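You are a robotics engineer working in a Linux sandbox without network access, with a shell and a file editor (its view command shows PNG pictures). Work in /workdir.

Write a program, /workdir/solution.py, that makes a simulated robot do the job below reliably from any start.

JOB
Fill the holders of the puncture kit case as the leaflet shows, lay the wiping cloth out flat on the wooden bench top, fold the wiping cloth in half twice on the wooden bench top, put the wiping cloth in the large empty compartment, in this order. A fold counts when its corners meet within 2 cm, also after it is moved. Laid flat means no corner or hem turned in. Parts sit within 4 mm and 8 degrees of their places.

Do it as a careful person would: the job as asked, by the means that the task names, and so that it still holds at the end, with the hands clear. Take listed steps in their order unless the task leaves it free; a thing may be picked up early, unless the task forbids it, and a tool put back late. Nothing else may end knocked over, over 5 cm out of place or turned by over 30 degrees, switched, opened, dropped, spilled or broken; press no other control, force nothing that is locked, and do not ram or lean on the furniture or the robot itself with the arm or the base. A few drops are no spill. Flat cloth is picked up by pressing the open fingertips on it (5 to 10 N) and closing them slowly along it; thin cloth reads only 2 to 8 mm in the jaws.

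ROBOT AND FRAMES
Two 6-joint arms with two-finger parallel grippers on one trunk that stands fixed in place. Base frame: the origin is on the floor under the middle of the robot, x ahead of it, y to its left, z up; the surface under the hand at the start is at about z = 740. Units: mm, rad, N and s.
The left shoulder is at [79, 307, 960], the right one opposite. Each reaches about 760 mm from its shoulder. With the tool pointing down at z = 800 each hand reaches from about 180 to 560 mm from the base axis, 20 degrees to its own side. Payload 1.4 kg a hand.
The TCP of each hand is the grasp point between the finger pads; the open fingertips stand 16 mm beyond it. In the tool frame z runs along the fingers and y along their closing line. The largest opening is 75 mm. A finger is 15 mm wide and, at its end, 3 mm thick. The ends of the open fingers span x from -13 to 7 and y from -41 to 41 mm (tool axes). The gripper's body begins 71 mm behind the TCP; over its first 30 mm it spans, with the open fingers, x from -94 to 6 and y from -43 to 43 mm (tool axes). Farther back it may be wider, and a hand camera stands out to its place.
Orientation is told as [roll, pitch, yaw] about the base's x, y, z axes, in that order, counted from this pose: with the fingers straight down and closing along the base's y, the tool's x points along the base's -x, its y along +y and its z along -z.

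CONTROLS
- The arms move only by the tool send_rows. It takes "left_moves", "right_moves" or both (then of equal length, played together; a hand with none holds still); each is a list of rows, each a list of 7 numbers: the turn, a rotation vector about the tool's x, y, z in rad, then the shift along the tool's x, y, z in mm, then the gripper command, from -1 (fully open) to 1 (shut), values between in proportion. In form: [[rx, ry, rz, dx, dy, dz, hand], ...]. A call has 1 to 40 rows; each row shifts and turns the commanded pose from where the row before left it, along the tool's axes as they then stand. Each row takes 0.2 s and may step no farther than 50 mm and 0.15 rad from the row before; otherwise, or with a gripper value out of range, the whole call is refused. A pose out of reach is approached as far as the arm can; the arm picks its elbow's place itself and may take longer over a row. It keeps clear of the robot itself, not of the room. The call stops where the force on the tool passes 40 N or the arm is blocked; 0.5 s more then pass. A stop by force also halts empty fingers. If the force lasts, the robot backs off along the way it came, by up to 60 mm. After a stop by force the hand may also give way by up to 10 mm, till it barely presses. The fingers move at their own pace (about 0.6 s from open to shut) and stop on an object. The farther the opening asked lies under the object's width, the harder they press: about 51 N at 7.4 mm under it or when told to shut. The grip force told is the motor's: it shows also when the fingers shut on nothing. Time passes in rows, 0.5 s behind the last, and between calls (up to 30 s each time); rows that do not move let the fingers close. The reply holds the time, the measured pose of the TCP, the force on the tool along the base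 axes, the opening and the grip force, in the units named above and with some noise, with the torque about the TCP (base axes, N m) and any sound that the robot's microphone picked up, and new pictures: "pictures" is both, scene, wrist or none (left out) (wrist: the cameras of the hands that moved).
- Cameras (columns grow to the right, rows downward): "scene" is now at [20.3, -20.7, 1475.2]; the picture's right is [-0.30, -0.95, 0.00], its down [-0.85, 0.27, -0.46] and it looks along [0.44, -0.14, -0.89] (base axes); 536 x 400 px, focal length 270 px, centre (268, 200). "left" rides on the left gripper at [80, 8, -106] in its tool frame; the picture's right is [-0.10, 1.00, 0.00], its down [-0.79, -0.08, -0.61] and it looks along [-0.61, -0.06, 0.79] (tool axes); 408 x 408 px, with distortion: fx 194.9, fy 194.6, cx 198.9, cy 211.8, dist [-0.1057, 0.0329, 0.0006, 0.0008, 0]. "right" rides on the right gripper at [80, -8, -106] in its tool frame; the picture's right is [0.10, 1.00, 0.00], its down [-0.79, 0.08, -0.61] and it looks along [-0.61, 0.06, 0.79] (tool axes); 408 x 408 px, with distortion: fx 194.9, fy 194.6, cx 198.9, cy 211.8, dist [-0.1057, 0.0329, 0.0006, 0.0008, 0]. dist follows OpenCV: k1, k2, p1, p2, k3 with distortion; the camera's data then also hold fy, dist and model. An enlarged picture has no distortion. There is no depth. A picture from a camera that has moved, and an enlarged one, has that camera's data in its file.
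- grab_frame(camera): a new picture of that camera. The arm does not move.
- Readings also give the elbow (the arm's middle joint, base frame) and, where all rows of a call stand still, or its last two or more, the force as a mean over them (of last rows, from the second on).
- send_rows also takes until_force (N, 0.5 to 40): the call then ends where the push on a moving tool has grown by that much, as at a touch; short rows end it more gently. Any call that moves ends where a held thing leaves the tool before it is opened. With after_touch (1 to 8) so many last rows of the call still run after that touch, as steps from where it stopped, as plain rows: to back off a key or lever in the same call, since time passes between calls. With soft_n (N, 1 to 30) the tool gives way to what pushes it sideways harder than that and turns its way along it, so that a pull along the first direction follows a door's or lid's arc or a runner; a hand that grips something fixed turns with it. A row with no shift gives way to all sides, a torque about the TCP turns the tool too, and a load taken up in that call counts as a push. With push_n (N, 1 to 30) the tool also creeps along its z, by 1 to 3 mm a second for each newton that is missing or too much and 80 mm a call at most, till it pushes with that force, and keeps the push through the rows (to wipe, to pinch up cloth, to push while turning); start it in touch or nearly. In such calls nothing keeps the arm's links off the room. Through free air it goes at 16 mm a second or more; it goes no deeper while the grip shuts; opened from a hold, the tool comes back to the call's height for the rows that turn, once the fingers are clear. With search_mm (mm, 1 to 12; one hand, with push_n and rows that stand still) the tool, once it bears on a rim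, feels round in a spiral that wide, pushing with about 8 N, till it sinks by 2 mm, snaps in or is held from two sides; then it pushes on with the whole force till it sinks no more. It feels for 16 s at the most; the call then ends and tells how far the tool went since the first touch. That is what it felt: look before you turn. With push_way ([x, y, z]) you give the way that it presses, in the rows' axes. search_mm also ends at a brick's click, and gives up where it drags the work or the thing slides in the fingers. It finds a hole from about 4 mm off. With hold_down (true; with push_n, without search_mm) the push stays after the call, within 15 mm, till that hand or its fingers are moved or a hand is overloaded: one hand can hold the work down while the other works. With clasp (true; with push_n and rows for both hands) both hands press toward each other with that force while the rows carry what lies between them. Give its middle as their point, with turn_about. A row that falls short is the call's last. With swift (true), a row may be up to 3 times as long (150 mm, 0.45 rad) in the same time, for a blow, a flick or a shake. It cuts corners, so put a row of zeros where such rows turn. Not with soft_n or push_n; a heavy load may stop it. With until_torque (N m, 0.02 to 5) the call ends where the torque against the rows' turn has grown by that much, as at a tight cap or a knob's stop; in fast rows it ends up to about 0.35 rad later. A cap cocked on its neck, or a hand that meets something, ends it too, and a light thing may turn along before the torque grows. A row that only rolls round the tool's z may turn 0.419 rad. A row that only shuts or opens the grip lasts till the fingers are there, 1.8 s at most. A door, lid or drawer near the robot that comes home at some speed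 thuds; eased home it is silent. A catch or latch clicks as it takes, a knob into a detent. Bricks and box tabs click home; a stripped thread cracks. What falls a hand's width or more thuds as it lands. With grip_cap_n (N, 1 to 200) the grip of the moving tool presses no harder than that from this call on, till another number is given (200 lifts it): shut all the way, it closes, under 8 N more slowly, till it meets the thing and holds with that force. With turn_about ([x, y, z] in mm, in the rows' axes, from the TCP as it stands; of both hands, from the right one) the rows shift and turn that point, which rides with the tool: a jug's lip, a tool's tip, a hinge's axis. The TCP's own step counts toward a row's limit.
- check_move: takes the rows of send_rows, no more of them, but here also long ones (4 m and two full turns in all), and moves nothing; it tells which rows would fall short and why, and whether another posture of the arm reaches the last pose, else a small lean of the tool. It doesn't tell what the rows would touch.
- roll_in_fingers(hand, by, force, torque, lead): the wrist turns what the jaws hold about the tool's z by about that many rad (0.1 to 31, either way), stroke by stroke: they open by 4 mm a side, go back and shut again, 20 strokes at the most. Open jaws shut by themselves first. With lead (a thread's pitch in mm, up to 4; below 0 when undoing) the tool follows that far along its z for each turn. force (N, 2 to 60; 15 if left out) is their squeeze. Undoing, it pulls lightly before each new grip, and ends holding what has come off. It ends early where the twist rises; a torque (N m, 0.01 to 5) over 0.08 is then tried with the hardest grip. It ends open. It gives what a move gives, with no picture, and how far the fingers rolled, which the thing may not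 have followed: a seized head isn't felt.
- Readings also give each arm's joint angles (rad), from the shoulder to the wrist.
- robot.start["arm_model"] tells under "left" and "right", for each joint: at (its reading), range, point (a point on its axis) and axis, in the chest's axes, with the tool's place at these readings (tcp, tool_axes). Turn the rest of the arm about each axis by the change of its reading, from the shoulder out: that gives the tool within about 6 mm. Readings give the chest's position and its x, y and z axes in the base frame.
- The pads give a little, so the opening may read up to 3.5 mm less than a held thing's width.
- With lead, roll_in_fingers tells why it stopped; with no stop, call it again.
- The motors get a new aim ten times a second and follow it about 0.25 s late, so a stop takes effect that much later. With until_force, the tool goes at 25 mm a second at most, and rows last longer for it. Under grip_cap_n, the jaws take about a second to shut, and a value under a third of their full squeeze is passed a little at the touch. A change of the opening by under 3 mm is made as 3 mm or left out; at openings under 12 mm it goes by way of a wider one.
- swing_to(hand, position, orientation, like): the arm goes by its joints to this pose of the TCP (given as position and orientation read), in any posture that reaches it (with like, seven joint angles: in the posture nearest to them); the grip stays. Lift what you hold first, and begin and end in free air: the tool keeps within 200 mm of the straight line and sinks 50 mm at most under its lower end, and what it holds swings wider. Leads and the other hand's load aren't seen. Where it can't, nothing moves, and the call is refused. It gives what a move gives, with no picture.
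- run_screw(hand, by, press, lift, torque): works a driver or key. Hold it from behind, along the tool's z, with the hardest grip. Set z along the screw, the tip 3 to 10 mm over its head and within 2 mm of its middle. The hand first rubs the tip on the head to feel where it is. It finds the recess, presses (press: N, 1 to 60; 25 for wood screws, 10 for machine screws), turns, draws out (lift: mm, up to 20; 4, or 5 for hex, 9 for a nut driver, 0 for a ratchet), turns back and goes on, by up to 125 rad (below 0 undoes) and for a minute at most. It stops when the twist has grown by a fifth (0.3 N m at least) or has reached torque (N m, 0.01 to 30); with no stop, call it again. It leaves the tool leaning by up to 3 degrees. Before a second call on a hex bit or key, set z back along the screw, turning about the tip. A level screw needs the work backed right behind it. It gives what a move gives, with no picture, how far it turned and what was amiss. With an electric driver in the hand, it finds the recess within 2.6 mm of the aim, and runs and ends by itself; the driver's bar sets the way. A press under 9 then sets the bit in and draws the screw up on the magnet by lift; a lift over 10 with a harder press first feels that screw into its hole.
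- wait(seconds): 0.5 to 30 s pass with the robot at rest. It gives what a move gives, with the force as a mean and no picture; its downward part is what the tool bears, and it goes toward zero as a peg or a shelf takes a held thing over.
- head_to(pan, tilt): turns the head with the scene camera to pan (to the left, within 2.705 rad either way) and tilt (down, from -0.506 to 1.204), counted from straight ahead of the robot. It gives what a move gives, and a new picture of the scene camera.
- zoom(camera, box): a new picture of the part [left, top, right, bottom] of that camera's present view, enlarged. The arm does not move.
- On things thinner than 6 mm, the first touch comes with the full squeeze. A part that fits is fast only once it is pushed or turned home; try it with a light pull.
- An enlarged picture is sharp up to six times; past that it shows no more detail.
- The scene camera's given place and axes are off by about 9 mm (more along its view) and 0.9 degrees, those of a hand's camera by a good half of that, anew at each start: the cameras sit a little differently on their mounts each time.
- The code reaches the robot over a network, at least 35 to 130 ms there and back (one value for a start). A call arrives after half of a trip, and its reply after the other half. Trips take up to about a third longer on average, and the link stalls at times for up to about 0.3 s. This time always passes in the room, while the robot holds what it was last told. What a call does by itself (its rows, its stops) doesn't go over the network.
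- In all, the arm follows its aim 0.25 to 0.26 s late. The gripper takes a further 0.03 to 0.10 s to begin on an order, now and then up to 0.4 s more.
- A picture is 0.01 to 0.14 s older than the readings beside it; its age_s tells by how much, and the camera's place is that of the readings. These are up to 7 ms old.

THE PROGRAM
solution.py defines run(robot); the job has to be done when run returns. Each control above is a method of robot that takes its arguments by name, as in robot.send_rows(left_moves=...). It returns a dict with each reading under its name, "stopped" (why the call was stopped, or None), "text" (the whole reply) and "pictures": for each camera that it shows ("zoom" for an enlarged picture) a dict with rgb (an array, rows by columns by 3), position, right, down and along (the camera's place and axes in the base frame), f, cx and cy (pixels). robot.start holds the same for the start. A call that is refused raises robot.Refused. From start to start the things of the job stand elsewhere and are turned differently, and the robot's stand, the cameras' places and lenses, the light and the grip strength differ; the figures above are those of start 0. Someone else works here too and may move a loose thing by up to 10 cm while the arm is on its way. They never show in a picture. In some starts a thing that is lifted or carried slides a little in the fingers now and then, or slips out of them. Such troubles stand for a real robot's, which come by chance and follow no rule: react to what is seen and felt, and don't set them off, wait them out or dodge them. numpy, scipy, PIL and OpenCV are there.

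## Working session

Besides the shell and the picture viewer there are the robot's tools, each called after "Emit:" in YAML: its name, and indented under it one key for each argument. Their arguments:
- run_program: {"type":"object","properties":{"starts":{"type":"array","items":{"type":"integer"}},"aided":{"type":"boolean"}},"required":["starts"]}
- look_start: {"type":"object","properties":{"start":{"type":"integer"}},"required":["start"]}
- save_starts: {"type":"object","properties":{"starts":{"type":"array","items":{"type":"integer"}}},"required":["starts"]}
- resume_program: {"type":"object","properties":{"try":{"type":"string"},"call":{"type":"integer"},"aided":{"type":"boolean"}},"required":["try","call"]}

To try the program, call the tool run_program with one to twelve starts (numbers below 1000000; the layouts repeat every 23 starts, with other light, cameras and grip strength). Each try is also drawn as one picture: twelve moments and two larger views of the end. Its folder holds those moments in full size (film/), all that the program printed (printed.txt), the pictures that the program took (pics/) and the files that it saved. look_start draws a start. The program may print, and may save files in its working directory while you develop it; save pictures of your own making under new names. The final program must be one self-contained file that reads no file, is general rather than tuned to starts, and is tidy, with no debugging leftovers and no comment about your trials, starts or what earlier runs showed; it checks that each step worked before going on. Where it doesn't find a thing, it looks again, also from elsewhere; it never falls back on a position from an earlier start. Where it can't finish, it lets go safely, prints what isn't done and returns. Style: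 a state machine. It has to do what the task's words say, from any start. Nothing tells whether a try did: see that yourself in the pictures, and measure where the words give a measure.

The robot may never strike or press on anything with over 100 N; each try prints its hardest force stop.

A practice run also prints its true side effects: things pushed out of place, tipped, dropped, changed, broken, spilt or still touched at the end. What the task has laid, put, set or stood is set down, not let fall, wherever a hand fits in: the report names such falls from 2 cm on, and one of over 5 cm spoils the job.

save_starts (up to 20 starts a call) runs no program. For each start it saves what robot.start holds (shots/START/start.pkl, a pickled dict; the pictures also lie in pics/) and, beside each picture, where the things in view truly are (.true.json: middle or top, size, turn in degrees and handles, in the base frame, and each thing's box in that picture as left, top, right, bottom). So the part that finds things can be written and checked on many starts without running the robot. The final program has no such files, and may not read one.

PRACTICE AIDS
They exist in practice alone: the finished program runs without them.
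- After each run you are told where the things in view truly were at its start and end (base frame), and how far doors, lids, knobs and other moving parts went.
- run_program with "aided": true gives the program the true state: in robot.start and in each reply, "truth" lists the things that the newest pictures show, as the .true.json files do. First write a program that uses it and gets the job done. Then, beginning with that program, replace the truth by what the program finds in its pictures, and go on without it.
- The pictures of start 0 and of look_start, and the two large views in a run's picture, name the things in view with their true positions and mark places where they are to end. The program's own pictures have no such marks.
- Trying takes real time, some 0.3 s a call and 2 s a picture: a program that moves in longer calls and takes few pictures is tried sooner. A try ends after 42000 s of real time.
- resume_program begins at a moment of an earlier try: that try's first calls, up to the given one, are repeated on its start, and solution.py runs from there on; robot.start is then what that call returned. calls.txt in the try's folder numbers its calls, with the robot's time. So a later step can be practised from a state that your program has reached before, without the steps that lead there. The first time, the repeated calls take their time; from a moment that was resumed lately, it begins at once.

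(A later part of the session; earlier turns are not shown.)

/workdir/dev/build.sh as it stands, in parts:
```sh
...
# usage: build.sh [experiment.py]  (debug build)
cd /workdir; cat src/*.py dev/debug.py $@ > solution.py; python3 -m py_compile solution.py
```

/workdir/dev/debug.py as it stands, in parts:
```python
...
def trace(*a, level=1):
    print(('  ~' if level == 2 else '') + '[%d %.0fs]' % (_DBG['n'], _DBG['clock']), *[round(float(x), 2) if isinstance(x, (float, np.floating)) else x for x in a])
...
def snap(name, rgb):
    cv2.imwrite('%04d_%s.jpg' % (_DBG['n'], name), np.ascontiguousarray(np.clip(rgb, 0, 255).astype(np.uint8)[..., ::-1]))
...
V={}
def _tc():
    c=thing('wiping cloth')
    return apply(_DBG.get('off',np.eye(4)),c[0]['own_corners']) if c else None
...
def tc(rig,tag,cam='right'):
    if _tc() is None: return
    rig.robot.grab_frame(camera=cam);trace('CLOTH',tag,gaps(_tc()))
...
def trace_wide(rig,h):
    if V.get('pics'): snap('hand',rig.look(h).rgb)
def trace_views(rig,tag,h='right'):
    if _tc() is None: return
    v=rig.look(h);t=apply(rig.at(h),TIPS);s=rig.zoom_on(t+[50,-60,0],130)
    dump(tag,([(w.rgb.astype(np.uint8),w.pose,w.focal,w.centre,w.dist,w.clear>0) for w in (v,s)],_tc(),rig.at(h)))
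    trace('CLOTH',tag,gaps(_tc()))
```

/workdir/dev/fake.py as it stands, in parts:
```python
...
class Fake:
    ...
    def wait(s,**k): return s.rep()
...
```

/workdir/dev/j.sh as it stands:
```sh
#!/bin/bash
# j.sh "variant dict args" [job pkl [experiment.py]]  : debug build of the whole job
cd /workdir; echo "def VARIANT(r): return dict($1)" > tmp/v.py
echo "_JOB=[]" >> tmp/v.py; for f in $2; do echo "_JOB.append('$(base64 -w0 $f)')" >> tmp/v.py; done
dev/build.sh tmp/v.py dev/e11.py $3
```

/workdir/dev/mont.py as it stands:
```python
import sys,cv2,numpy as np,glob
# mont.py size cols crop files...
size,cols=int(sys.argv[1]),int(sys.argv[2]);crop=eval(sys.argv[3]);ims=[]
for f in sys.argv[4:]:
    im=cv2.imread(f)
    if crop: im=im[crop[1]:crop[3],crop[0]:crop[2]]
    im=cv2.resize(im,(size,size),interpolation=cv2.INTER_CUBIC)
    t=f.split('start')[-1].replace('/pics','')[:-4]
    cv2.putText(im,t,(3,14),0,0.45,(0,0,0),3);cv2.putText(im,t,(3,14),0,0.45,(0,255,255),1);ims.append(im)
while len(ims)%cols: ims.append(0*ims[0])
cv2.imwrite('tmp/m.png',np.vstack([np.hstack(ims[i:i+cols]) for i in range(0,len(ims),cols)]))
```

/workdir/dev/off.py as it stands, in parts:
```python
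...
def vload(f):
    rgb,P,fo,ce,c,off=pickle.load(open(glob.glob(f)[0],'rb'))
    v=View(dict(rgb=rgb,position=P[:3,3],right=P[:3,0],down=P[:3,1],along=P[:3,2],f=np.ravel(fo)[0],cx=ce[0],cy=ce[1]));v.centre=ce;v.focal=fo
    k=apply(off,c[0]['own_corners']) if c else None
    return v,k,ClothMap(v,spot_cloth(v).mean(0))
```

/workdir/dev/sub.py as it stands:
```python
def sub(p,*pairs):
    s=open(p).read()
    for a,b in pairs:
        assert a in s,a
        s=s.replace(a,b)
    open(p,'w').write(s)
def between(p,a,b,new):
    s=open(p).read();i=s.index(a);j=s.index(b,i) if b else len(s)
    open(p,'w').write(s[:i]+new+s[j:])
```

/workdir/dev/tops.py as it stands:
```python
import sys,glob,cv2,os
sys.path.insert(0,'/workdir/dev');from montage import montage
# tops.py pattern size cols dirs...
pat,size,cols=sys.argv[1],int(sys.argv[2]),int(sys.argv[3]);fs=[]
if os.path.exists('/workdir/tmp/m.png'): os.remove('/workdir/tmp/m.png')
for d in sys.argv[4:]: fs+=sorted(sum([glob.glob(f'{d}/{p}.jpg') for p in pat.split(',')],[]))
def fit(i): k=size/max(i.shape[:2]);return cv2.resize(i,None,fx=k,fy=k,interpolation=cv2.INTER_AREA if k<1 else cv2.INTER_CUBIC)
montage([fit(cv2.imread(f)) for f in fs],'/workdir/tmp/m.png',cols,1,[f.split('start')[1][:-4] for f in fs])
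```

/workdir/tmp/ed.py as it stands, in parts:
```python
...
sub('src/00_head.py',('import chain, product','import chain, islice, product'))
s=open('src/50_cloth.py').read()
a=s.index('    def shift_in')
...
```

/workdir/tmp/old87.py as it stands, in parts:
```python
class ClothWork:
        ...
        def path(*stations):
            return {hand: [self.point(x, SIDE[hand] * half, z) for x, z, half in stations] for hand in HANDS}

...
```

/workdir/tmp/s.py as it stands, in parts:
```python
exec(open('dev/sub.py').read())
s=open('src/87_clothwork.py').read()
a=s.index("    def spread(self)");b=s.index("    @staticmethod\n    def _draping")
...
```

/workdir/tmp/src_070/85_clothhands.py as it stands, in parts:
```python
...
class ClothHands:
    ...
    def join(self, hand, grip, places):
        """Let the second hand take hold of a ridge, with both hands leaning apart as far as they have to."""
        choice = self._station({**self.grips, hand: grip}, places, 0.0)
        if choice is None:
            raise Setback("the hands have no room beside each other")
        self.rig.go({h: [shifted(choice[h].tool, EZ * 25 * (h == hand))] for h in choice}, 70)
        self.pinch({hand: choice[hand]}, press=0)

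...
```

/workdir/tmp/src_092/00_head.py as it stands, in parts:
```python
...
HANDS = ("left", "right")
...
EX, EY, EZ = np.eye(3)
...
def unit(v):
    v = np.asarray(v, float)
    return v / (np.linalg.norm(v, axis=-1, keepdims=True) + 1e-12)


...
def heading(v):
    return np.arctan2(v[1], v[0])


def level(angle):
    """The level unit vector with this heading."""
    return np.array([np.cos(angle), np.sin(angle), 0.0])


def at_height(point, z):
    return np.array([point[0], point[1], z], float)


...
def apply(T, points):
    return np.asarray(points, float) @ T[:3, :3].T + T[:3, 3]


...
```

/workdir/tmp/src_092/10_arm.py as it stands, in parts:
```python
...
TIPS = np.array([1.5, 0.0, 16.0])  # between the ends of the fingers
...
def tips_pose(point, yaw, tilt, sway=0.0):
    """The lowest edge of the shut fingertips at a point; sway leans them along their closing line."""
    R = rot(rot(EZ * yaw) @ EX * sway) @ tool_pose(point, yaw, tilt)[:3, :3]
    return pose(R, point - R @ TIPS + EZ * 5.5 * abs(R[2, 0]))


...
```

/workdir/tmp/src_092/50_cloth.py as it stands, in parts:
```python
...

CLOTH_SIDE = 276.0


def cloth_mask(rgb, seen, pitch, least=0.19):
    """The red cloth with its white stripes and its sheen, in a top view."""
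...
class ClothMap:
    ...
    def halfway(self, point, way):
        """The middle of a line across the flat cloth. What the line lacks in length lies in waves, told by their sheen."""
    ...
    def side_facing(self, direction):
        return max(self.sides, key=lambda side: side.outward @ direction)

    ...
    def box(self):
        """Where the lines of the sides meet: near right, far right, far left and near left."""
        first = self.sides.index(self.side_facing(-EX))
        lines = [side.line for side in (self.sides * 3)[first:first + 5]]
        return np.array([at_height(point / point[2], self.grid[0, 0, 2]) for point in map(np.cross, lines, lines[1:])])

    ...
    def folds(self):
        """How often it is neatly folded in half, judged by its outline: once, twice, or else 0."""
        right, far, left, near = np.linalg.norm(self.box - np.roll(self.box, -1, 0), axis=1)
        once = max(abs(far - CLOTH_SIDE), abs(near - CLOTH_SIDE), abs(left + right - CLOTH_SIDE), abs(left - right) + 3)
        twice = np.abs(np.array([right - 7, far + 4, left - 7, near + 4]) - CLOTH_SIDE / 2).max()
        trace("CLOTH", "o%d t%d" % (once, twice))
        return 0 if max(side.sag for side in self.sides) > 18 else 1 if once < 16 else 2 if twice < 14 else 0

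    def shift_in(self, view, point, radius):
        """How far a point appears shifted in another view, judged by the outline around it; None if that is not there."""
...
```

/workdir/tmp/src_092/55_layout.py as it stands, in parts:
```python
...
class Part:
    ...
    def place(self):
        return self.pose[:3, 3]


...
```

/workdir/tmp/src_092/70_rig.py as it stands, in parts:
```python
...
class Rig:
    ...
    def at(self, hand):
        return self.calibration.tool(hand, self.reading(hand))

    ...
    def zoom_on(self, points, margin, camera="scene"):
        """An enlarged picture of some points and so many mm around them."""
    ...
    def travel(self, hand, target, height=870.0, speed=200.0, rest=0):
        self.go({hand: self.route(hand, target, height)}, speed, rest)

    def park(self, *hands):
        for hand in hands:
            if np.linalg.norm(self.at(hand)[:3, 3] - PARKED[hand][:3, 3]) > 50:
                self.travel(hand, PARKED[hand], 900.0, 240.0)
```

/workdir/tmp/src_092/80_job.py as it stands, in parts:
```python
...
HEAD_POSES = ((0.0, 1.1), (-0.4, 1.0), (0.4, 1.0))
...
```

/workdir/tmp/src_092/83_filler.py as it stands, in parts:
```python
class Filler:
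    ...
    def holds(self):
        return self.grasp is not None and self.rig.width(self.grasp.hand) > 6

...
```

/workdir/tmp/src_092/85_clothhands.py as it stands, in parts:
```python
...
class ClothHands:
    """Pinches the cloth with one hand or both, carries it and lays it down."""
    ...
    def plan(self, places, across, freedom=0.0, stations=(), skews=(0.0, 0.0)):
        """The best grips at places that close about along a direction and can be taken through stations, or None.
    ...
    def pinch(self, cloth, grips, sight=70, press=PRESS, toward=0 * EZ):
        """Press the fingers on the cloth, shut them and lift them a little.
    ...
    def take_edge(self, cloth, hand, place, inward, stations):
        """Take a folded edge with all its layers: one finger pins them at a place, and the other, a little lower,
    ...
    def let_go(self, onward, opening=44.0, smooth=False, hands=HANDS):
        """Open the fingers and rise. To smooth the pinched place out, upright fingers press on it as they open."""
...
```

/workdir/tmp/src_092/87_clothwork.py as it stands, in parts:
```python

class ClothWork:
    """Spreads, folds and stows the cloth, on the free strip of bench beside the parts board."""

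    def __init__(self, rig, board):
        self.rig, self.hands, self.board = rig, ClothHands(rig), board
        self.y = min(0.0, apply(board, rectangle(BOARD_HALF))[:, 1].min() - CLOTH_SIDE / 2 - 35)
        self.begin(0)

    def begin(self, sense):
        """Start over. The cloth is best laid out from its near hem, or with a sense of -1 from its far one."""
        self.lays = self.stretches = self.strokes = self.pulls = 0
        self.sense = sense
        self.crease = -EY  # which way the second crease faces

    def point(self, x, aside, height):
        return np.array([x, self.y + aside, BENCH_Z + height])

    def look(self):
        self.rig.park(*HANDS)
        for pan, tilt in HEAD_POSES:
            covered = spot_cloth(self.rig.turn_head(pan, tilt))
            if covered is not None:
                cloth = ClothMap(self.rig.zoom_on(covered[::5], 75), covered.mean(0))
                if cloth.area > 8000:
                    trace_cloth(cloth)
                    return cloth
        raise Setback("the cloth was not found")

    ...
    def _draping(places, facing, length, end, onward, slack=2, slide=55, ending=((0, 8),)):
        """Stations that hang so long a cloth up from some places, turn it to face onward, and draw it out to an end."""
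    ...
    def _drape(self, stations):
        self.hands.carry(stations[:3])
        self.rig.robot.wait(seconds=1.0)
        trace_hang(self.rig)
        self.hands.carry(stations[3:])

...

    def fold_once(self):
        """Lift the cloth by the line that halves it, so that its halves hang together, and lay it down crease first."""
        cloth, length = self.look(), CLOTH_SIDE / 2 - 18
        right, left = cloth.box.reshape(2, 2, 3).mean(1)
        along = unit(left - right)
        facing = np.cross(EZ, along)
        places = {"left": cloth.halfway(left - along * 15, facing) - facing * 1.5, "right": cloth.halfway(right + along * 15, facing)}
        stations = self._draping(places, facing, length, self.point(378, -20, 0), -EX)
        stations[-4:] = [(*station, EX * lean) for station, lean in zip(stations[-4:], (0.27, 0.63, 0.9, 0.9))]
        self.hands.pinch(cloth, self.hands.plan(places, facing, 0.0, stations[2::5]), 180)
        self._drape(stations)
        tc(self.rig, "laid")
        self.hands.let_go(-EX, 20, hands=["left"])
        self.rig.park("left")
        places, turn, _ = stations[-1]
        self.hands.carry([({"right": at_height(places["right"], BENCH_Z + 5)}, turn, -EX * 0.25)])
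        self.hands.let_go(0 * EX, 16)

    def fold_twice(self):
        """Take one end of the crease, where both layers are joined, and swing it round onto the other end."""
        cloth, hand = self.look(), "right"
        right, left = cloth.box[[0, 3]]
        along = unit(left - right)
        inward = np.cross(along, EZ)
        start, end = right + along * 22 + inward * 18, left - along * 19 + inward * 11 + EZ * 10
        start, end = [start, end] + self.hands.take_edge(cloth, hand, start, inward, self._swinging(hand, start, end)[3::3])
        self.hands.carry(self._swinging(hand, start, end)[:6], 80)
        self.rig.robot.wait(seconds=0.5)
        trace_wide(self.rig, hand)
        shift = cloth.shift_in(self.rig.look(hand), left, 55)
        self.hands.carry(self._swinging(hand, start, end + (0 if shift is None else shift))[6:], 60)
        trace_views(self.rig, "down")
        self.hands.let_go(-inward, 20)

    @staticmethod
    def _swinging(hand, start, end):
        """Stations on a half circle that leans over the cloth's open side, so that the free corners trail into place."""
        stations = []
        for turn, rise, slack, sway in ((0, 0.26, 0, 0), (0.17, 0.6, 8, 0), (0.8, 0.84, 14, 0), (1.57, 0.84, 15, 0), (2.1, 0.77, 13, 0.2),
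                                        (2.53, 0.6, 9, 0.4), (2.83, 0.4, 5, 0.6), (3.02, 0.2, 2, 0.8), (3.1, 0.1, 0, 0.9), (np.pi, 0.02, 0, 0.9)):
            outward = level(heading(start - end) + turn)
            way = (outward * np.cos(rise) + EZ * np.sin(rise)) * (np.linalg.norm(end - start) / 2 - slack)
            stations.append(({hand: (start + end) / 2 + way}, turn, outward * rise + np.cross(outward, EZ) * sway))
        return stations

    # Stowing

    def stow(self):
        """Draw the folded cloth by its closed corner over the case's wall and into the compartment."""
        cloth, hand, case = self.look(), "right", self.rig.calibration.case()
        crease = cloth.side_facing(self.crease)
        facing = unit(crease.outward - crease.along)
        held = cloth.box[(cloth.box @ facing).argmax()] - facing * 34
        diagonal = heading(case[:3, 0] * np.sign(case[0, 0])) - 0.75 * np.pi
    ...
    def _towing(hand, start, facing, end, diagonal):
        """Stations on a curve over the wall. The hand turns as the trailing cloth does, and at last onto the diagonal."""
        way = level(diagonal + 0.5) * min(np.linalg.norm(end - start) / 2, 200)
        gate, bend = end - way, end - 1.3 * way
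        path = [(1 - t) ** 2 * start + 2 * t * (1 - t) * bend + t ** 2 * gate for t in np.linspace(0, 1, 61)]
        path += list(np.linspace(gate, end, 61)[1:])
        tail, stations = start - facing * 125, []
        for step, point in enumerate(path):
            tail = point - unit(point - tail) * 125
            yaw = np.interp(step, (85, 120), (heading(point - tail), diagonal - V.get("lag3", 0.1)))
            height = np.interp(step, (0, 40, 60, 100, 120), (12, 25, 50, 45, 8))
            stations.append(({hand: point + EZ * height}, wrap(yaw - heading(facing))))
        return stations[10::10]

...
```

Emit:
resume_program:
  try: "092_start58"
  call: 524
  aided: true

```text
start 58: the program ran to its end; ended at 869 s after 75 calls; force stops 0; side effects: none; picture: runs/094_start58/film.png
truly, at the start (base frame, mm): puncture kit case middle [449.0, -153.0, 751.0], turned -73.0 degrees; tyre lever middle [380.0, 193.0, 755.0], turned -90.0 degrees; tyre lever middle [380.0, 103.0, 755.0], turned -90.0 degrees; gas cartridge middle [380.0, 147.0, 760.0], turned -90.0 degrees; gas cartridge middle [380.0, 57.0, 760.0], turned -90.0 degrees; patch tin middle [250.0, 64.0, 760.0], turned -90.0 degrees; spoke key middle [250.0, 134.0, 757.0], turned -90.0 degrees; glue bottle middle [257.0, 246.0, 753.0], turned 180.0 degrees; wiping cloth middle [610.0, 206.0, 755.0], its own corners [[632.0, 230.0, 741.0], [674.0, 159.0, 741.0], [527.0, 148.0, 743.0], [554.0, 328.0, 741.0]], 30% lying open; wooden bench top top [590.0, -300.0, 740.0], turned -90.0 degrees; large empty compartment top [541.0, -125.0, 744.0], turned -73.0 degrees; puncture parts board middle [320.0, 125.0, 746.0], turned -90.0 degrees
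truly, at the end (base frame, mm): puncture kit case middle [414.0, -563.0, 751.0], turned -72.0 degrees; tyre lever middle [330.0, -517.0, 750.0], turned -72.0 degrees; tyre lever middle [345.0, -562.0, 750.0], turned -72.0 degrees; gas cartridge middle [357.0, -607.0, 755.0], turned -72.0 degrees; gas cartridge middle [372.0, -648.0, 755.0], turned -71.0 degrees; patch tin middle [245.0, -554.0, 755.0], turned -125.0 degrees; spoke key middle [266.0, -621.0, 752.0], turned -134.0 degrees; glue bottle middle [286.0, -678.0, 770.0], turned 4.0 degrees; wiping cloth middle [439.0, -93.0, 744.0], its own corners [[505.0, -33.0, 744.0], [478.0, -54.0, 744.0], [507.0, -28.0, 748.0], [506.0, -34.0, 741.0]], 26% lying open; wooden bench top top [590.0, -300.0, 740.0], turned -90.0 degrees; large empty compartment top [505.0, -532.0, 744.0], turned -72.0 degrees; puncture parts board middle [320.0, 125.0, 746.0], turned -90.0 degrees
```

```bash
cd /workdir; grep -E "SW|gap|CRASH" runs/094_start58/printed.txt | cut -c1-160; python3 dev/tops.py '*sw' 380 4 runs/094_start58
```

```text
[559 840s] SW 0 -9 0|-22 -275 -3|-17 -285 -5|0 -10 -5
[562 841s] SW 0 -9 0|-27 -275 4|-24 -285 1|0 -10 -5
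[565 843s] SW 0 -9 0|-22 -262 23|-17 -277 21|0 -10 -5
[568 845s] SW 0 -9 0|11 -157 2|33 -178 11|0 -10 -5
[571 847s] SW 0 -9 0|10 -116 0|26 -123 2|0 -10 -5
[574 849s] SW 0 -9 0|4 -68 -4|35 -63 10|0 -10 -5
[579 852s] SW 0 -9 -1|-12 -47 -1|20 -28 0|0 -10 -5
[582 853s] SW 0 -9 -2|-23 -35 -3|9 -13 -2|0 -10 -5
[585 855s] SW 0 -9 -2|-27 -30 -3|3 -4 1|0 -10 -5
[588 856s] SW -2 -7 -2|-30 -27 -2|0 -1 1|-1 -8 -5
[591 856s] CLOTH down gap 39 6 4 4|-22 -16 4|8 10 7|7 3 1
[599 869s] CLOTH gap 39 6 4 4|-21 -17 4|8 9 8|7 3 1
```

View /workdir/tmp/m.png

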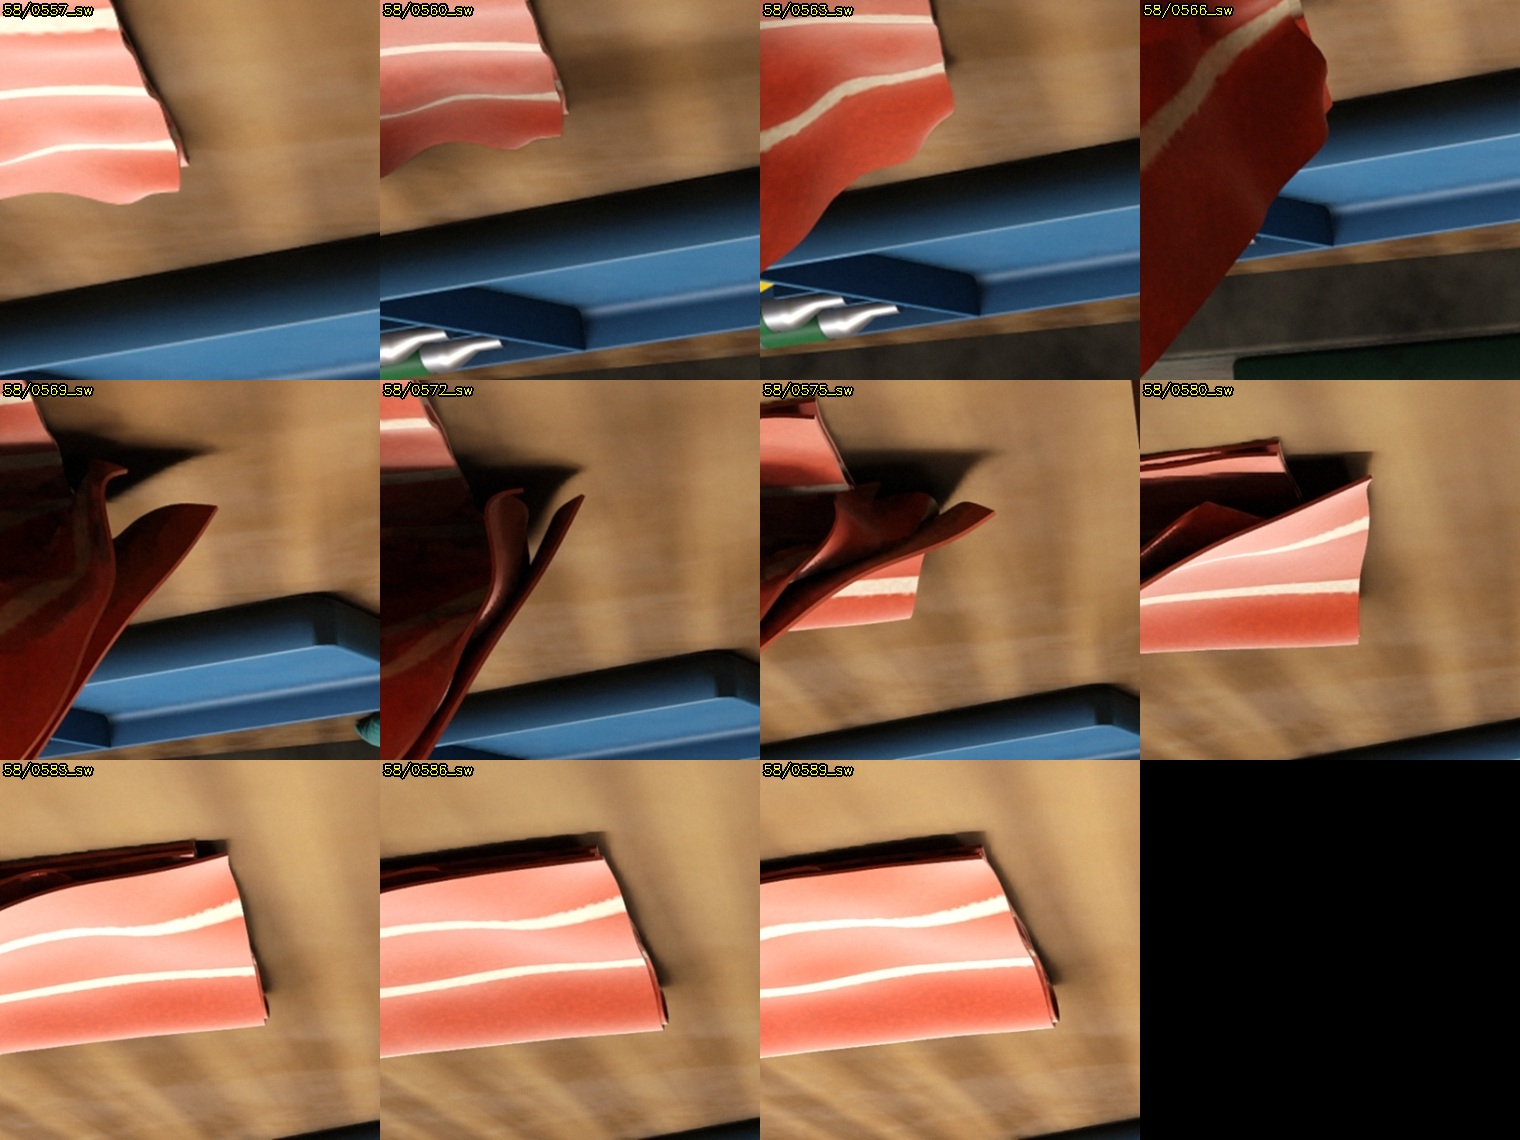

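```bash
cd /workdir && python3 - <<'EOF'
import sys;sys.path.insert(0,'dev')
from sub import *
p='src/87_clothwork.py'
s=open(p).read()
a=s.index("    def fold_once(self):");b=s.index("    # Stowing")
s=s[:a]+'''    def fold_once(self):
        """Lift the cloth by the line that halves it, so that its halves hang together, and lay it down crease first.

        The right hand keeps hold of its end of the crease, where both layers are joined, for the second fold.
        """
        cloth, length = self.look(), CLOTH_SIDE / 2 - 18
        right, left = cloth.box.reshape(2, 2, 3).mean(1)
        along = unit(left - right)
        facing = np.cross(EZ, along)
        places = {"left": cloth.halfway(left - along * 15, facing) - facing * 1.5, "right": cloth.halfway(right + along * 15, facing)}
        stations = self._draping(places, facing, length, self.point(378, -20, 0), -EX)
        stations[-4:] = [(*station, EX * lean) for station, lean in zip(stations[-4:], (0.27, 0.63, 0.9, 0.9))]
        ends, self.turned, _ = stations[-1]
        swing = self._swinging(ends["right"], ends["left"])
        self.hands.pinch(cloth, self.hands.plan(places, facing, 0.0, stations[2::5] + swing[3::3]), 180)
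        self._drape(stations)
        tc(self.rig, "laid")
        self.hands.let_go(-EX, 20, hands=["left"])

    def fold_twice(self):
        """Swing the right end of the crease round onto its left end."""
        cloth, hand = self.look(), "right"
        right, left = cloth.box[[0, 3]]
        along = unit(left - right)
        inward = np.cross(along, EZ)
        if not self.hands.holds(hand):
            self.turned = 0.0
            self.hands.take_edge(cloth, hand, right + along * 20 + inward * 18, inward, self._swinging(right, left)[3::3])
        start = at_height(apply(self.rig.at(hand), TIPS), left[2])
        end = left - along * V.get("short", 15) + inward * V.get("in2", 11) + EZ * 10
        trace_swing(self, cloth, start)
        self.hands.carry(self._swinging(start, end)[:6], 80)
        self.rig.robot.wait(seconds=0.5)
        trace_wide(self.rig, hand)
        shift = cloth.shift_in(self.rig.look(hand), left, 55)
        self.hands.carry(self._swinging(start, end + (0 if shift is None else shift))[6:], 60)
        trace_views(self.rig, "down")
        self.hands.let_go(-inward, 20)

    def _swinging(self, start, end):
        """Stations on a half circle that leans over the cloth's open side, so that the free corners trail into place."""
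        stations = []
        for turn, rise, slack, sway in V.get("tab", ((0, 0.26, 0, 0), (0.17, 0.6, 8, 0), (0.8, 0.84, 14, 0), (1.57, 0.84, 15, 0), (2.1, 0.77, 13, 0.2),
                                        (2.53, 0.6, 9, 0.4), (2.83, 0.4, 5, 0.6), (3.02, 0.2, 2, 0.8), (3.1, 0.1, 0, 0.9), (np.pi, 0.02, 0, 0.9))):
            outward = level(heading(start - end) + turn)
            way = (outward * np.cos(rise) + EZ * np.sin(rise)) * (np.linalg.norm(end - start) / 2 - slack)
            stations.append(({"right": (start + end) / 2 + way}, self.turned + turn, outward * rise + np.cross(outward, EZ) * sway))
        return stations

'''+s[b:]
s=s.replace('''        self.rig.park(*HANDS)
        for pan, tilt in HEAD_POSES:
            covered''','''        self.rig.park(*(hand for hand in HANDS if not self.hands.holds(hand)))
        for pan, tilt in HEAD_POSES:
            covered''')
s=s.replace('''        self.crease = -EY  # which''','''        self.turned = 0.0  # how far the hand that holds the first crease has turned since it took it
        self.crease = -EY  # which''')
s=s.replace('V.get("lag3", 0.1)','V.get("lag3", 0.27)')
open(p,'w').write(s)
open('dev/debug.py','a').write('''def trace_swing(w,cloth,start):
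    rig=w.rig
    if _tc() is None: return
    trace('CLOTH held %d %d'%tuple((start-cloth.box[0])[:2]))
    if not V.get('swing'): return
    k0=_tc()[0];old=ClothHands.carry
    if V['swing']>1:
        rig.jaws['left']=75.0;rig.travel('left',tips_pose([k0[0]+25,k0[1]+130,790],-1.75,0.5));rig.look('left')
    def carry(s,sts,speed=100.0):
        for st in sts:
            old(s,[st],speed);rig.robot.grab_frame(camera='right');k=_tc()
            trace('SW','|'.join('%d %d %d'%tuple(p) for p in np.round(k-k0)))
            if V['swing']>1: snap('sw',rig.zoom_on(k[1:3].mean(0)+EZ*15,60,'left').rgb[::-1,::-1])
    ClothHands.carry=carry
''')
EOF
grep -n "^def fold\|^def spin" dev/release.py; dev/j.sh "swing=2,stop='stow',tab=((0,.2,0,0),(.3,.4,6,0),(.9,.5,10,0),(1.57,.52,11,.1),(2.1,.48,10,.3),(2.53,.4,7,.5),(2.83,.3,4,.7),(3.02,.18,2,.8),(3.1,.1,0,.9),(3.14,.02,0,.9))" "runs/092_start58/0524_jfold_once.pkl"
```

```text
(no output)
```

Emit:
resume_program:
  try: "092_start58"
  call: 524
  aided: true

```text
start 58: the program ran to its end; ended at 1125 s after 240 calls; force stops 0; side effects: none; picture: runs/095_start58/film.png
truly, at the start (base frame, mm): puncture kit case middle [449.0, -153.0, 751.0], turned -73.0 degrees; tyre lever middle [380.0, 193.0, 755.0], turned -90.0 degrees; tyre lever middle [380.0, 103.0, 755.0], turned -90.0 degrees; gas cartridge middle [380.0, 147.0, 760.0], turned -90.0 degrees; gas cartridge middle [380.0, 57.0, 760.0], turned -90.0 degrees; patch tin middle [250.0, 64.0, 760.0], turned -90.0 degrees; spoke key middle [250.0, 134.0, 757.0], turned -90.0 degrees; glue bottle middle [257.0, 246.0, 753.0], turned 180.0 degrees; wiping cloth middle [610.0, 206.0, 755.0], its own corners [[632.0, 230.0, 741.0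], [674.0, 159.0, 741.0], [527.0, 148.0, 743.0], [554.0, 328.0, 741.0]], 30% lying open; wooden bench top top [590.0, -300.0, 740.0], turned -90.0 degrees; large empty compartment top [541.0, -125.0, 744.0], turned -73.0 degrees; puncture parts board middle [320.0, 125.0, 746.0], turned -90.0 degrees
truly, at the end (base frame, mm): puncture kit case middle [414.0, -563.0, 751.0], turned -72.0 degrees; tyre lever middle [330.0, -517.0, 750.0], turned -72.0 degrees; tyre lever middle [345.0, -562.0, 750.0], turned -72.0 degrees; gas cartridge middle [357.0, -607.0, 755.0], turned -72.0 degrees; gas cartridge middle [372.0, -648.0, 755.0], turned -71.0 degrees; patch tin middle [245.0, -554.0, 755.0], turned -125.0 degrees; spoke key middle [266.0, -621.0, 752.0], turned -134.0 degrees; glue bottle middle [286.0, -678.0, 770.0], turned 4.0 degrees; wiping cloth middle [444.0, -89.0, 744.0], its own corners [[509.0, -24.0, 743.0], [507.0, -21.0, 745.0], [511.0, -24.0, 746.0], [509.0, -26.0, 741.0]], 26% lying open; wooden bench top top [590.0, -300.0, 740.0], turned -90.0 degrees; large empty compartment top [505.0, -532.0, 744.0], turned -72.0 degrees; puncture parts board middle [320.0, 125.0, 746.0], turned -90.0 degrees
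```

```bash
cd /workdir; grep -E "SW|CLOTH|CRASH|STATE|SETB" runs/095_start58/printed.txt | cut -c1-160; python3 dev/tops.py '*sw' 300 5 runs/095_start58
```

```text
[525 786s] STATE fold_once
[528 788s] CLOTH 75 u 1.3 0.99 top 8 496 37 4|594 -207 1|352 -317 4|243 -69 2
[545 825s] CLOTH hang pairs -11 -11 -8|-16 -1 -5
[547 829s] CLOTH laid pairs 5 -9 -2|0 -1 -5
[550 832s] STATE inspect
[554 838s] CLOTH 37 u 11.3 0.50 top 21 
[554 838s] CLOTH pairs 4 -9 -2|1 -1 -5
[554 838s] CLOTH o20 t145
[554 838s] STATE reopen
[554 838s] STATE spread
[557 839s] CLOTH 37 u 11.3 0.50 top 21 
[566 854s] STATE spread
[570 858s] CLOTH 38 u 10.9 0.50 top 11 
[570 858s] CLOTH lay [0.04078971440074852, -0.018419388152720817] 229.41 222.0 0.76
[589 903s] STATE spread
[594 911s] CLOTH 61 u 4.1 0.81 top 16 
[602 924s] STATE spread
[606 928s] CLOTH 61 u 4.1 0.81 top 16 
[606 928s] CLOTH stretch [1, 7, 7, 0, 0]
[606 928s] CLOTH smooth [-50.14  -6.92   0.  ]
[614 939s] STATE spread
[618 943s] CLOTH 62 u 4.1 0.81 top 16 
[618 943s] CLOTH stretch [0, 6, 6, 0, -1]
[618 943s] CLOTH smooth [-16.21  -6.71   0.  ]
[627 955s] STATE spread
[631 959s] CLOTH 61 u 4.1 0.81 top 16 
[631 959s] CLOTH stretch [0, 5, 6, 0, -1]
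[631 959s] CLOTH smooth [-10.02  -7.36   0.  ]
[641 971s] STATE spread
[645 975s] CLOTH 61 u 4.1 0.81 top 16 
[645 975s] CLOTH stretch [0, 5, 6, 0, 0]
[645 975s] CLOTH smooth [-3.14 -8.92  0.  ]
[645 975s] CLOTH lay [-0.008051285326929225, 0.06141401018294346] 232.83 231.25 0.34
[667 1018s] STATE spread
[672 1027s] CLOTH 70 u 2.4 0.93 top 26 450 21 2|494 -249 1|225 -292 3|218 -18 1
[672 1027s] CLOTH stretch [-2, 3, -1, -3, -6]
[672 1027s] CLOTH smooth [74.02 12.06 -0.  ]
[680 1039s] STATE spread
[684 1043s] CLOTH 75 u 1.0 0.99 top 9 505 30 2|547 -242 1|282 -282 3|241 -11 2
[684 1043s] STATE fold_once
[687 1045s] CLOTH 75 u 1.0 0.99 top 9 505 30 2|547 -242 1|282 -282 3|241 -11 2
[705 1074s] CLOTH hang pairs -2 -2 -1|-9 -4 -3
[707 1078s] CLOTH laid pairs 1 -4 -2|-1 0 -3
[710 1082s] STATE inspect
[714 1087s] CLOTH 36 u 11.5 0.51 top 22 
[714 1087s] CLOTH pairs 1 -3 -2|-1 0 -3
[714 1087s] CLOTH o11 t144
[714 1087s] STATE fold_twice
[717 1089s] CLOTH 36 u 11.5 0.51 top 22 
[717 1089s] CLOTH pairs 1 -3 -2|-1 0 -3
[717 1089s] CLOTH held 5 12
[721 1095s] SW 1 -1 0|-15 -277 -1|-14 -280 -3|0 -1 -3
[724 1097s] SW 1 -1 0|-16 -276 -1|-14 -280 -3|0 -1 -3
[727 1098s] SW 1 -1 0|-17 -275 6|-14 -280 -2|0 -1 -3
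[730 1100s] SW 1 -1 0|28 -200 -3|26 -222 -2|0 -1 -3
[733 1102s] SW 1 -1 0|45 -123 -3|49 -138 -3|0 -1 -3
[736 1104s] SW 1 -1 0|37 -67 -3|42 -76 -3|0 -1 -3
[741 1107s] SW -1 0 0|20 -25 -3|25 -29 -3|0 -1 -3
[744 1108s] SW -1 1 0|4 -2 1|9 -6 1|0 -1 -3
[747 1110s] SW -1 1 -1|-2 4 1|2 1 1|0 -1 -3
[750 1111s] SW -2 1 -1|-4 5 1|1 2 1|-1 0 -3
[753 1111s] CLOTH down gap 7 -1 -1 3|-2 3 5|2 0 5|0 -2 1
[756 1115s] STATE inspect
[761 1124s] CLOTH 19 u 16.5 0.26 top 15 
[761 1124s] CLOTH gap 6 0 0 3|-2 3 5|2 0 6|0 -2 1
[761 1124s] CLOTH o143 t3
[761 1124s] STATE stow
[764 1125s] CLOTH 19 u 16.5 0.26 top 15 
[764 1125s] CLOTH gap 6 0 0 3|-2 3 5|2 0 6|0 -2 1
```

View /workdir/tmp/m.png

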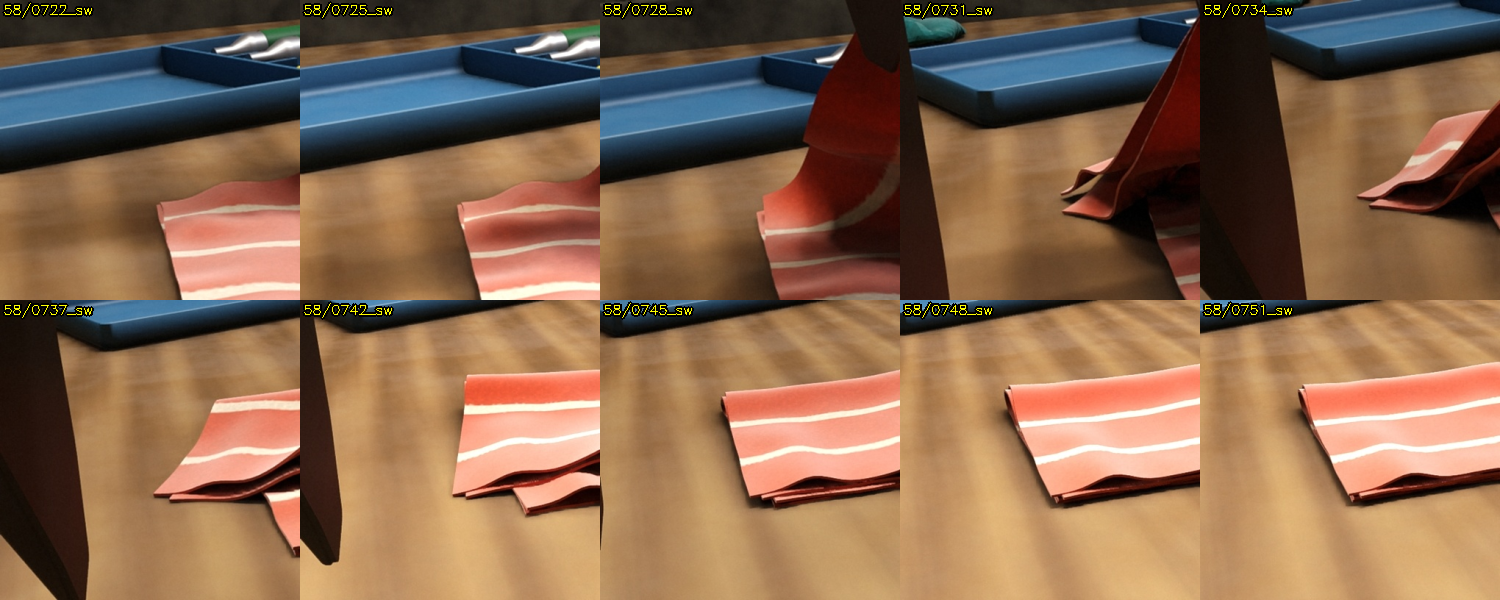

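```bash
cd /workdir && cat dev/off.py | head -20; cat > tmp/t7.py <<'EOF'
import sys;sys.path.insert(0,'dev')
from off import *
for f in sys.argv[1:]:
    m=vload(f);m=m[0] if isinstance(m,tuple) else m
    print(f[5:],np.round(m.box[:,:2]).tolist(),np.round(np.linalg.norm(m.box-np.roll(m.box,-1,0),axis=1)),[int(s.sag) for s in m.sides])
EOF
python3 tmp/t7.py runs/095_start58/{0554,0714}_v.pkl runs/093_start58/0559_v.pkl runs/094_start58/05[45]*_v.pkl runs/092_start58/0563_v.pkl
```

```text
exec(open('/workdir/dev/lib.py').read())
class R(Rig):
    def __init__(s,st):
        s.calibration=Calibration.__new__(Calibration);s.calibration.__dict__.update(st['cal']);s.jaws=dict(st['jaws'])
def work(f):
    st=pickle.load(open(glob.glob(f)[0],'rb'));w=ClothWork.__new__(ClothWork);w.rig=R(st);w.hands=ClothHands(w.rig);w.y=st['yc'];w.folding_place=np.array([375,min(w.y+43,-40),740.]);return w
def vload(f):
    rgb,P,fo,ce,c,off=pickle.load(open(glob.glob(f)[0],'rb'))
    v=View(dict(rgb=rgb,position=P[:3,3],right=P[:3,0],down=P[:3,1],along=P[:3,2],f=np.ravel(fo)[0],cx=ce[0],cy=ce[1]));v.centre=ce;v.focal=fo
    k=apply(off,c[0]['own_corners']) if c else None
    return v,k,ClothMap(v,spot_cloth(v).mean(0))Traceback (most recent call last):
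  File "/workdir/tmp/t7.py", line 5, in <module>
    print(f[5:],np.round(m.box[:,:2]).tolist(),np.round(np.linalg.norm(m.box-np.roll(m.box,-1,0),axis=1)),[int(s.sag) for s in m.sides])
                         ^^^^^
AttributeError: 'View' object has no attribute 'box'
```

```bash
cd /workdir && sed -i 's/m=vload(f);m=m\[0\] if isinstance(m,tuple) else m/m=vload(f)[2]/' tmp/t7.py; python3 tmp/t7.py runs/095_start58/{0554,0714}_v.pkl runs/093_start58/0559_v.pkl runs/094_start58/05[45]*_v.pkl runs/092_start58/0563_v.pkl; python3 dev/mont.py 400 3 None runs/095_start58/{0554,0714,0761}_top.jpg
```

```text
095_start58/0554_v.pkl [[379.0, -312.0], [505.0, -311.0], [503.0, -36.0], [359.0, -33.0]] [127. 275. 144. 280.] [2, 8, 2, 5]
095_start58/0714_v.pkl [[372.0, -303.0], [502.0, -313.0], [511.0, -35.0], [371.0, -32.0]] [131. 278. 140. 270.] [11, 4, 8, 1]
093_start58/0559_v.pkl [[377.0, -313.0], [506.0, -309.0], [502.0, -35.0], [359.0, -34.0]] [129. 274. 143. 280.] [3, 8, 1, 6]
094_start58/0554_v.pkl [[372.0, -308.0], [504.0, -312.0], [507.0, -36.0], [364.0, -32.0]] [132. 276. 143. 276.] [2, 10, 2, 6]
092_start58/0563_v.pkl [[363.0, -312.0], [502.0, -314.0], [507.0, -38.0], [368.0, -33.0]] [139. 276. 139. 278.] [1, 2, 5, 3]
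```

View /workdir/tmp/m.png

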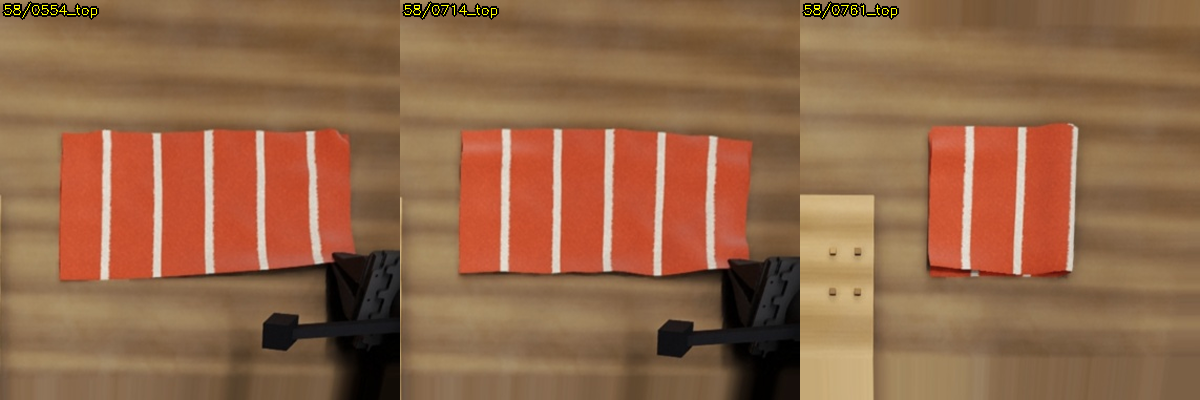

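```bash
cd /workdir && python3 - <<'EOF'
import sys;sys.path.insert(0,'dev')
from sub import *
sub('src/50_cloth.py',('''        right, far, left, near = np.linalg.norm(self.box - np.roll(self.box, -1, 0), axis=1)
        once = max(abs(far - CLOTH_SIDE), abs(near - CLOTH_SIDE), abs(left + right - CLOTH_SIDE), abs(left - right) + 3)
        twice = np.abs(np.array([right - 7, far + 4, left - 7, near + 4]) - CLOTH_SIDE / 2).max()
''','''        lengths = np.linalg.norm(self.box - np.roll(self.box, -1, 0), axis=1)
        once, twice = (np.abs((lengths - size) / leeway).max() for size, leeway in FOLDED_SIDES)
'''),('''trace("CLOTH", "o%d t%d" % (once, twice))''','''trace("CLOTH", "sides %d %d %d %d" % tuple(lengths))'''),
("1 if once < 16 else 2 if twice < 14 else 0","1 if once < 1 else 2 if twice < 1 else 0"),
('''CLOTH_SIDE = 276.0
''','''CLOTH_SIDE = 276.0
# The right, far, left and near side after one fold and after two, and how far they may be off.
FOLDED_SIDES = (((134, 276, 140, 276), (16, 16, 11, 18)), ((145, 134, 145, 134), (14, 14, 14, 14)))
'''))
sub('src/87_clothwork.py',('''        right, left = cloth.box[[0, 3]]
        along = unit(left - right)
        inward = np.cross(along, EZ)
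        if not''','''        left, right = cloth.side_facing(-EX).ends
        along = unit(cloth.box[2] - cloth.box[1])
        inward = np.cross(along, EZ)
        if not'''),('V.get("short", 15)','V.get("short", 14)'),('V.get("in2", 11)','V.get("in2", 10)'),
('''V.get("tab", ((0, 0.26, 0, 0), (0.17, 0.6, 8, 0), (0.8, 0.84, 14, 0), (1.57, 0.84, 15, 0), (2.1, 0.77, 13, 0.2),
                                        (2.53, 0.6, 9, 0.4), (2.83, 0.4, 5, 0.6), (3.02, 0.2, 2, 0.8), (3.1, 0.1, 0, 0.9), (np.pi, 0.02, 0, 0.9))):''','''V.get("tab", SWING):'''),
('''

class ClothWork:''','''

# The second fold's half circle: the turn, the rise, the slack in mm, and how far the fingers lean over the cloth.
SWING = ((0, 0.2, 0, 0), (0.3, 0.4, 6, 0), (0.9, 0.5, 10, 0), (1.57, 0.52, 11, 0.1), (2.1, 0.48, 10, 0.3),
         (2.53, 0.4, 7, 0.5), (2.83, 0.3, 4, 0.7), (3.02, 0.18, 2, 0.8), (3.1, 0.1, 0, 0.9), (np.pi, 0.02, 0, 0.9))


class ClothWork:'''))
EOF
cat dev/k.py | cut -c1-250; dev/j.sh "swing=2,stop='stow'" "runs/092_start58/0524_jfold_once.pkl"
```

```text
# compact cloth log
import sys,re
for d in sys.argv[1:]:
    out=[];last=None
    for l in open(d+'/printed.txt'):
        m=re.match(r'\[(\d+) \d+s\] (.*)',l.strip())
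        if l.startswith(('CRASH','Not done','The kit')): out.append(l.strip()[:300])
        if not m: continue
        n,t=m.groups()
        if t.startswith('SETBACK'): out.append(n+' !'+t[8:70])
        elif t.startswith('STATE') and t[6:] in('fold_once','fold_twice','stow','reopen'): out.append('\n  @'+n+t[5:])
        elif t.startswith('stroke'): out.append('S'+t[7]+'/'.join(t.split()[2:4]))
        elif t.startswith('pinch') and not 1.6<float(t.split()[-1])<3: out.append('w'+t.split()[-1])
        elif t.startswith('CLOTH'):
            t=t[6:];m=re.match(r'(\d+) u (\S+)',t)
            if m:
                if (m[1],m[2])!=last: out.append('[%s %sk u%s]'%(n,m[1],m[2]) if int(m[1])>60 else '[%s %sk]'%(n,m[1]))
                last=m[1],m[2]
            elif t.startswith('lay '): out.append('L')
            elif t.startswith(('hang','laid','gripped','smooth','stretch')): pass
            else: out.append(t)
    print(d.split('start')[1]+':',' '.join(out))
```

Emit:
resume_program:
  try: "092_start58"
  call: 524
  aided: true

```text
start 58: the program ran to its end; ended at 871 s after 80 calls; force stops 0; side effects: none; picture: runs/096_start58/film.png
truly, at the start (base frame, mm): puncture kit case middle [449.0, -153.0, 751.0], turned -73.0 degrees; tyre lever middle [380.0, 193.0, 755.0], turned -90.0 degrees; tyre lever middle [380.0, 103.0, 755.0], turned -90.0 degrees; gas cartridge middle [380.0, 147.0, 760.0], turned -90.0 degrees; gas cartridge middle [380.0, 57.0, 760.0], turned -90.0 degrees; patch tin middle [250.0, 64.0, 760.0], turned -90.0 degrees; spoke key middle [250.0, 134.0, 757.0], turned -90.0 degrees; glue bottle middle [257.0, 246.0, 753.0], turned 180.0 degrees; wiping cloth middle [610.0, 206.0, 755.0], its own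 corners [[632.0, 230.0, 741.0], [674.0, 159.0, 741.0], [527.0, 148.0, 743.0], [554.0, 328.0, 741.0]], 30% lying open; wooden bench top top [590.0, -300.0, 740.0], turned -90.0 degrees; large empty compartment top [541.0, -125.0, 744.0], turned -73.0 degrees; puncture parts board middle [320.0, 125.0, 746.0], turned -90.0 degrees
truly, at the end (base frame, mm): puncture kit case middle [414.0, -563.0, 751.0], turned -72.0 degrees; tyre lever middle [330.0, -517.0, 750.0], turned -72.0 degrees; tyre lever middle [345.0, -562.0, 750.0], turned -72.0 degrees; gas cartridge middle [357.0, -607.0, 755.0], turned -72.0 degrees; gas cartridge middle [372.0, -648.0, 755.0], turned -71.0 degrees; patch tin middle [245.0, -554.0, 755.0], turned -125.0 degrees; spoke key middle [266.0, -621.0, 752.0], turned -134.0 degrees; glue bottle middle [286.0, -678.0, 770.0], turned 4.0 degrees; wiping cloth middle [442.0, -90.0, 744.0], its own corners [[508.0, -28.0, 743.0], [501.0, -25.0, 752.0], [508.0, -25.0, 755.0], [508.0, -30.0, 741.0]], 24% lying open; wooden bench top top [590.0, -300.0, 740.0], turned -90.0 degrees; large empty compartment top [505.0, -532.0, 744.0], turned -72.0 degrees; puncture parts board middle [320.0, 125.0, 746.0], turned -90.0 degrees
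```

```bash
cd /workdir; grep -E "SW|CLOTH|CRASH|STATE|SETB" runs/096_start58/printed.txt | cut -c1-160 | tail -24; python3 dev/tops.py '*sw' 300 5 runs/096_start58
```

```text
[553 832s] CLOTH pairs -1 -10 -2|0 -1 -5
[553 832s] CLOTH sides 130 276 143 275
[553 832s] STATE fold_twice
[556 833s] CLOTH 37 u 11.2 0.53 top 21 
[556 833s] CLOTH pairs -1 -10 -2|0 -1 -5
[556 833s] CLOTH held 4 16
[561 841s] SW 0 -3 0|-9 -269 -3|-11 -279 -5|0 -4 -5
[564 842s] SW 0 -3 0|-10 -269 -3|-12 -279 -5|0 -4 -5
[567 844s] SW 0 -3 0|-17 -272 -3|-12 -279 -5|0 -4 -5
[570 846s] SW 0 -3 0|24 -204 0|32 -220 11|0 -4 -5
[573 848s] SW 0 -3 0|41 -123 3|52 -134 0|0 -4 -5
[576 849s] SW 0 -3 0|28 -64 3|41 -70 2|0 -4 -5
[581 852s] SW 0 -3 -2|14 -24 3|23 -25 5|0 -4 -5
[584 854s] SW 0 -2 -3|0 -7 6|6 -6 10|0 -4 -5
[587 855s] SW 0 -2 -3|-5 1 5|1 2 9|0 -4 -5
[590 857s] SW -1 -1 -3|-8 2 6|-2 4 9|-1 -3 -5
[593 857s] CLOTH down gap 15 2 -2 3|-5 2 12|2 3 15|2 -4 1
[596 861s] STATE inspect
[601 870s] CLOTH 19 u 16.5 0.24 top 17 
[601 870s] CLOTH gap 14 2 -1 3|-5 2 12|2 2 15|2 -3 1
[601 870s] CLOTH sides 143 134 142 134
[601 870s] STATE stow
[604 871s] CLOTH 19 u 16.5 0.24 top 17 
[604 871s] CLOTH gap 14 2 -1 3|-5 2 12|2 2 15|2 -3 1
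```

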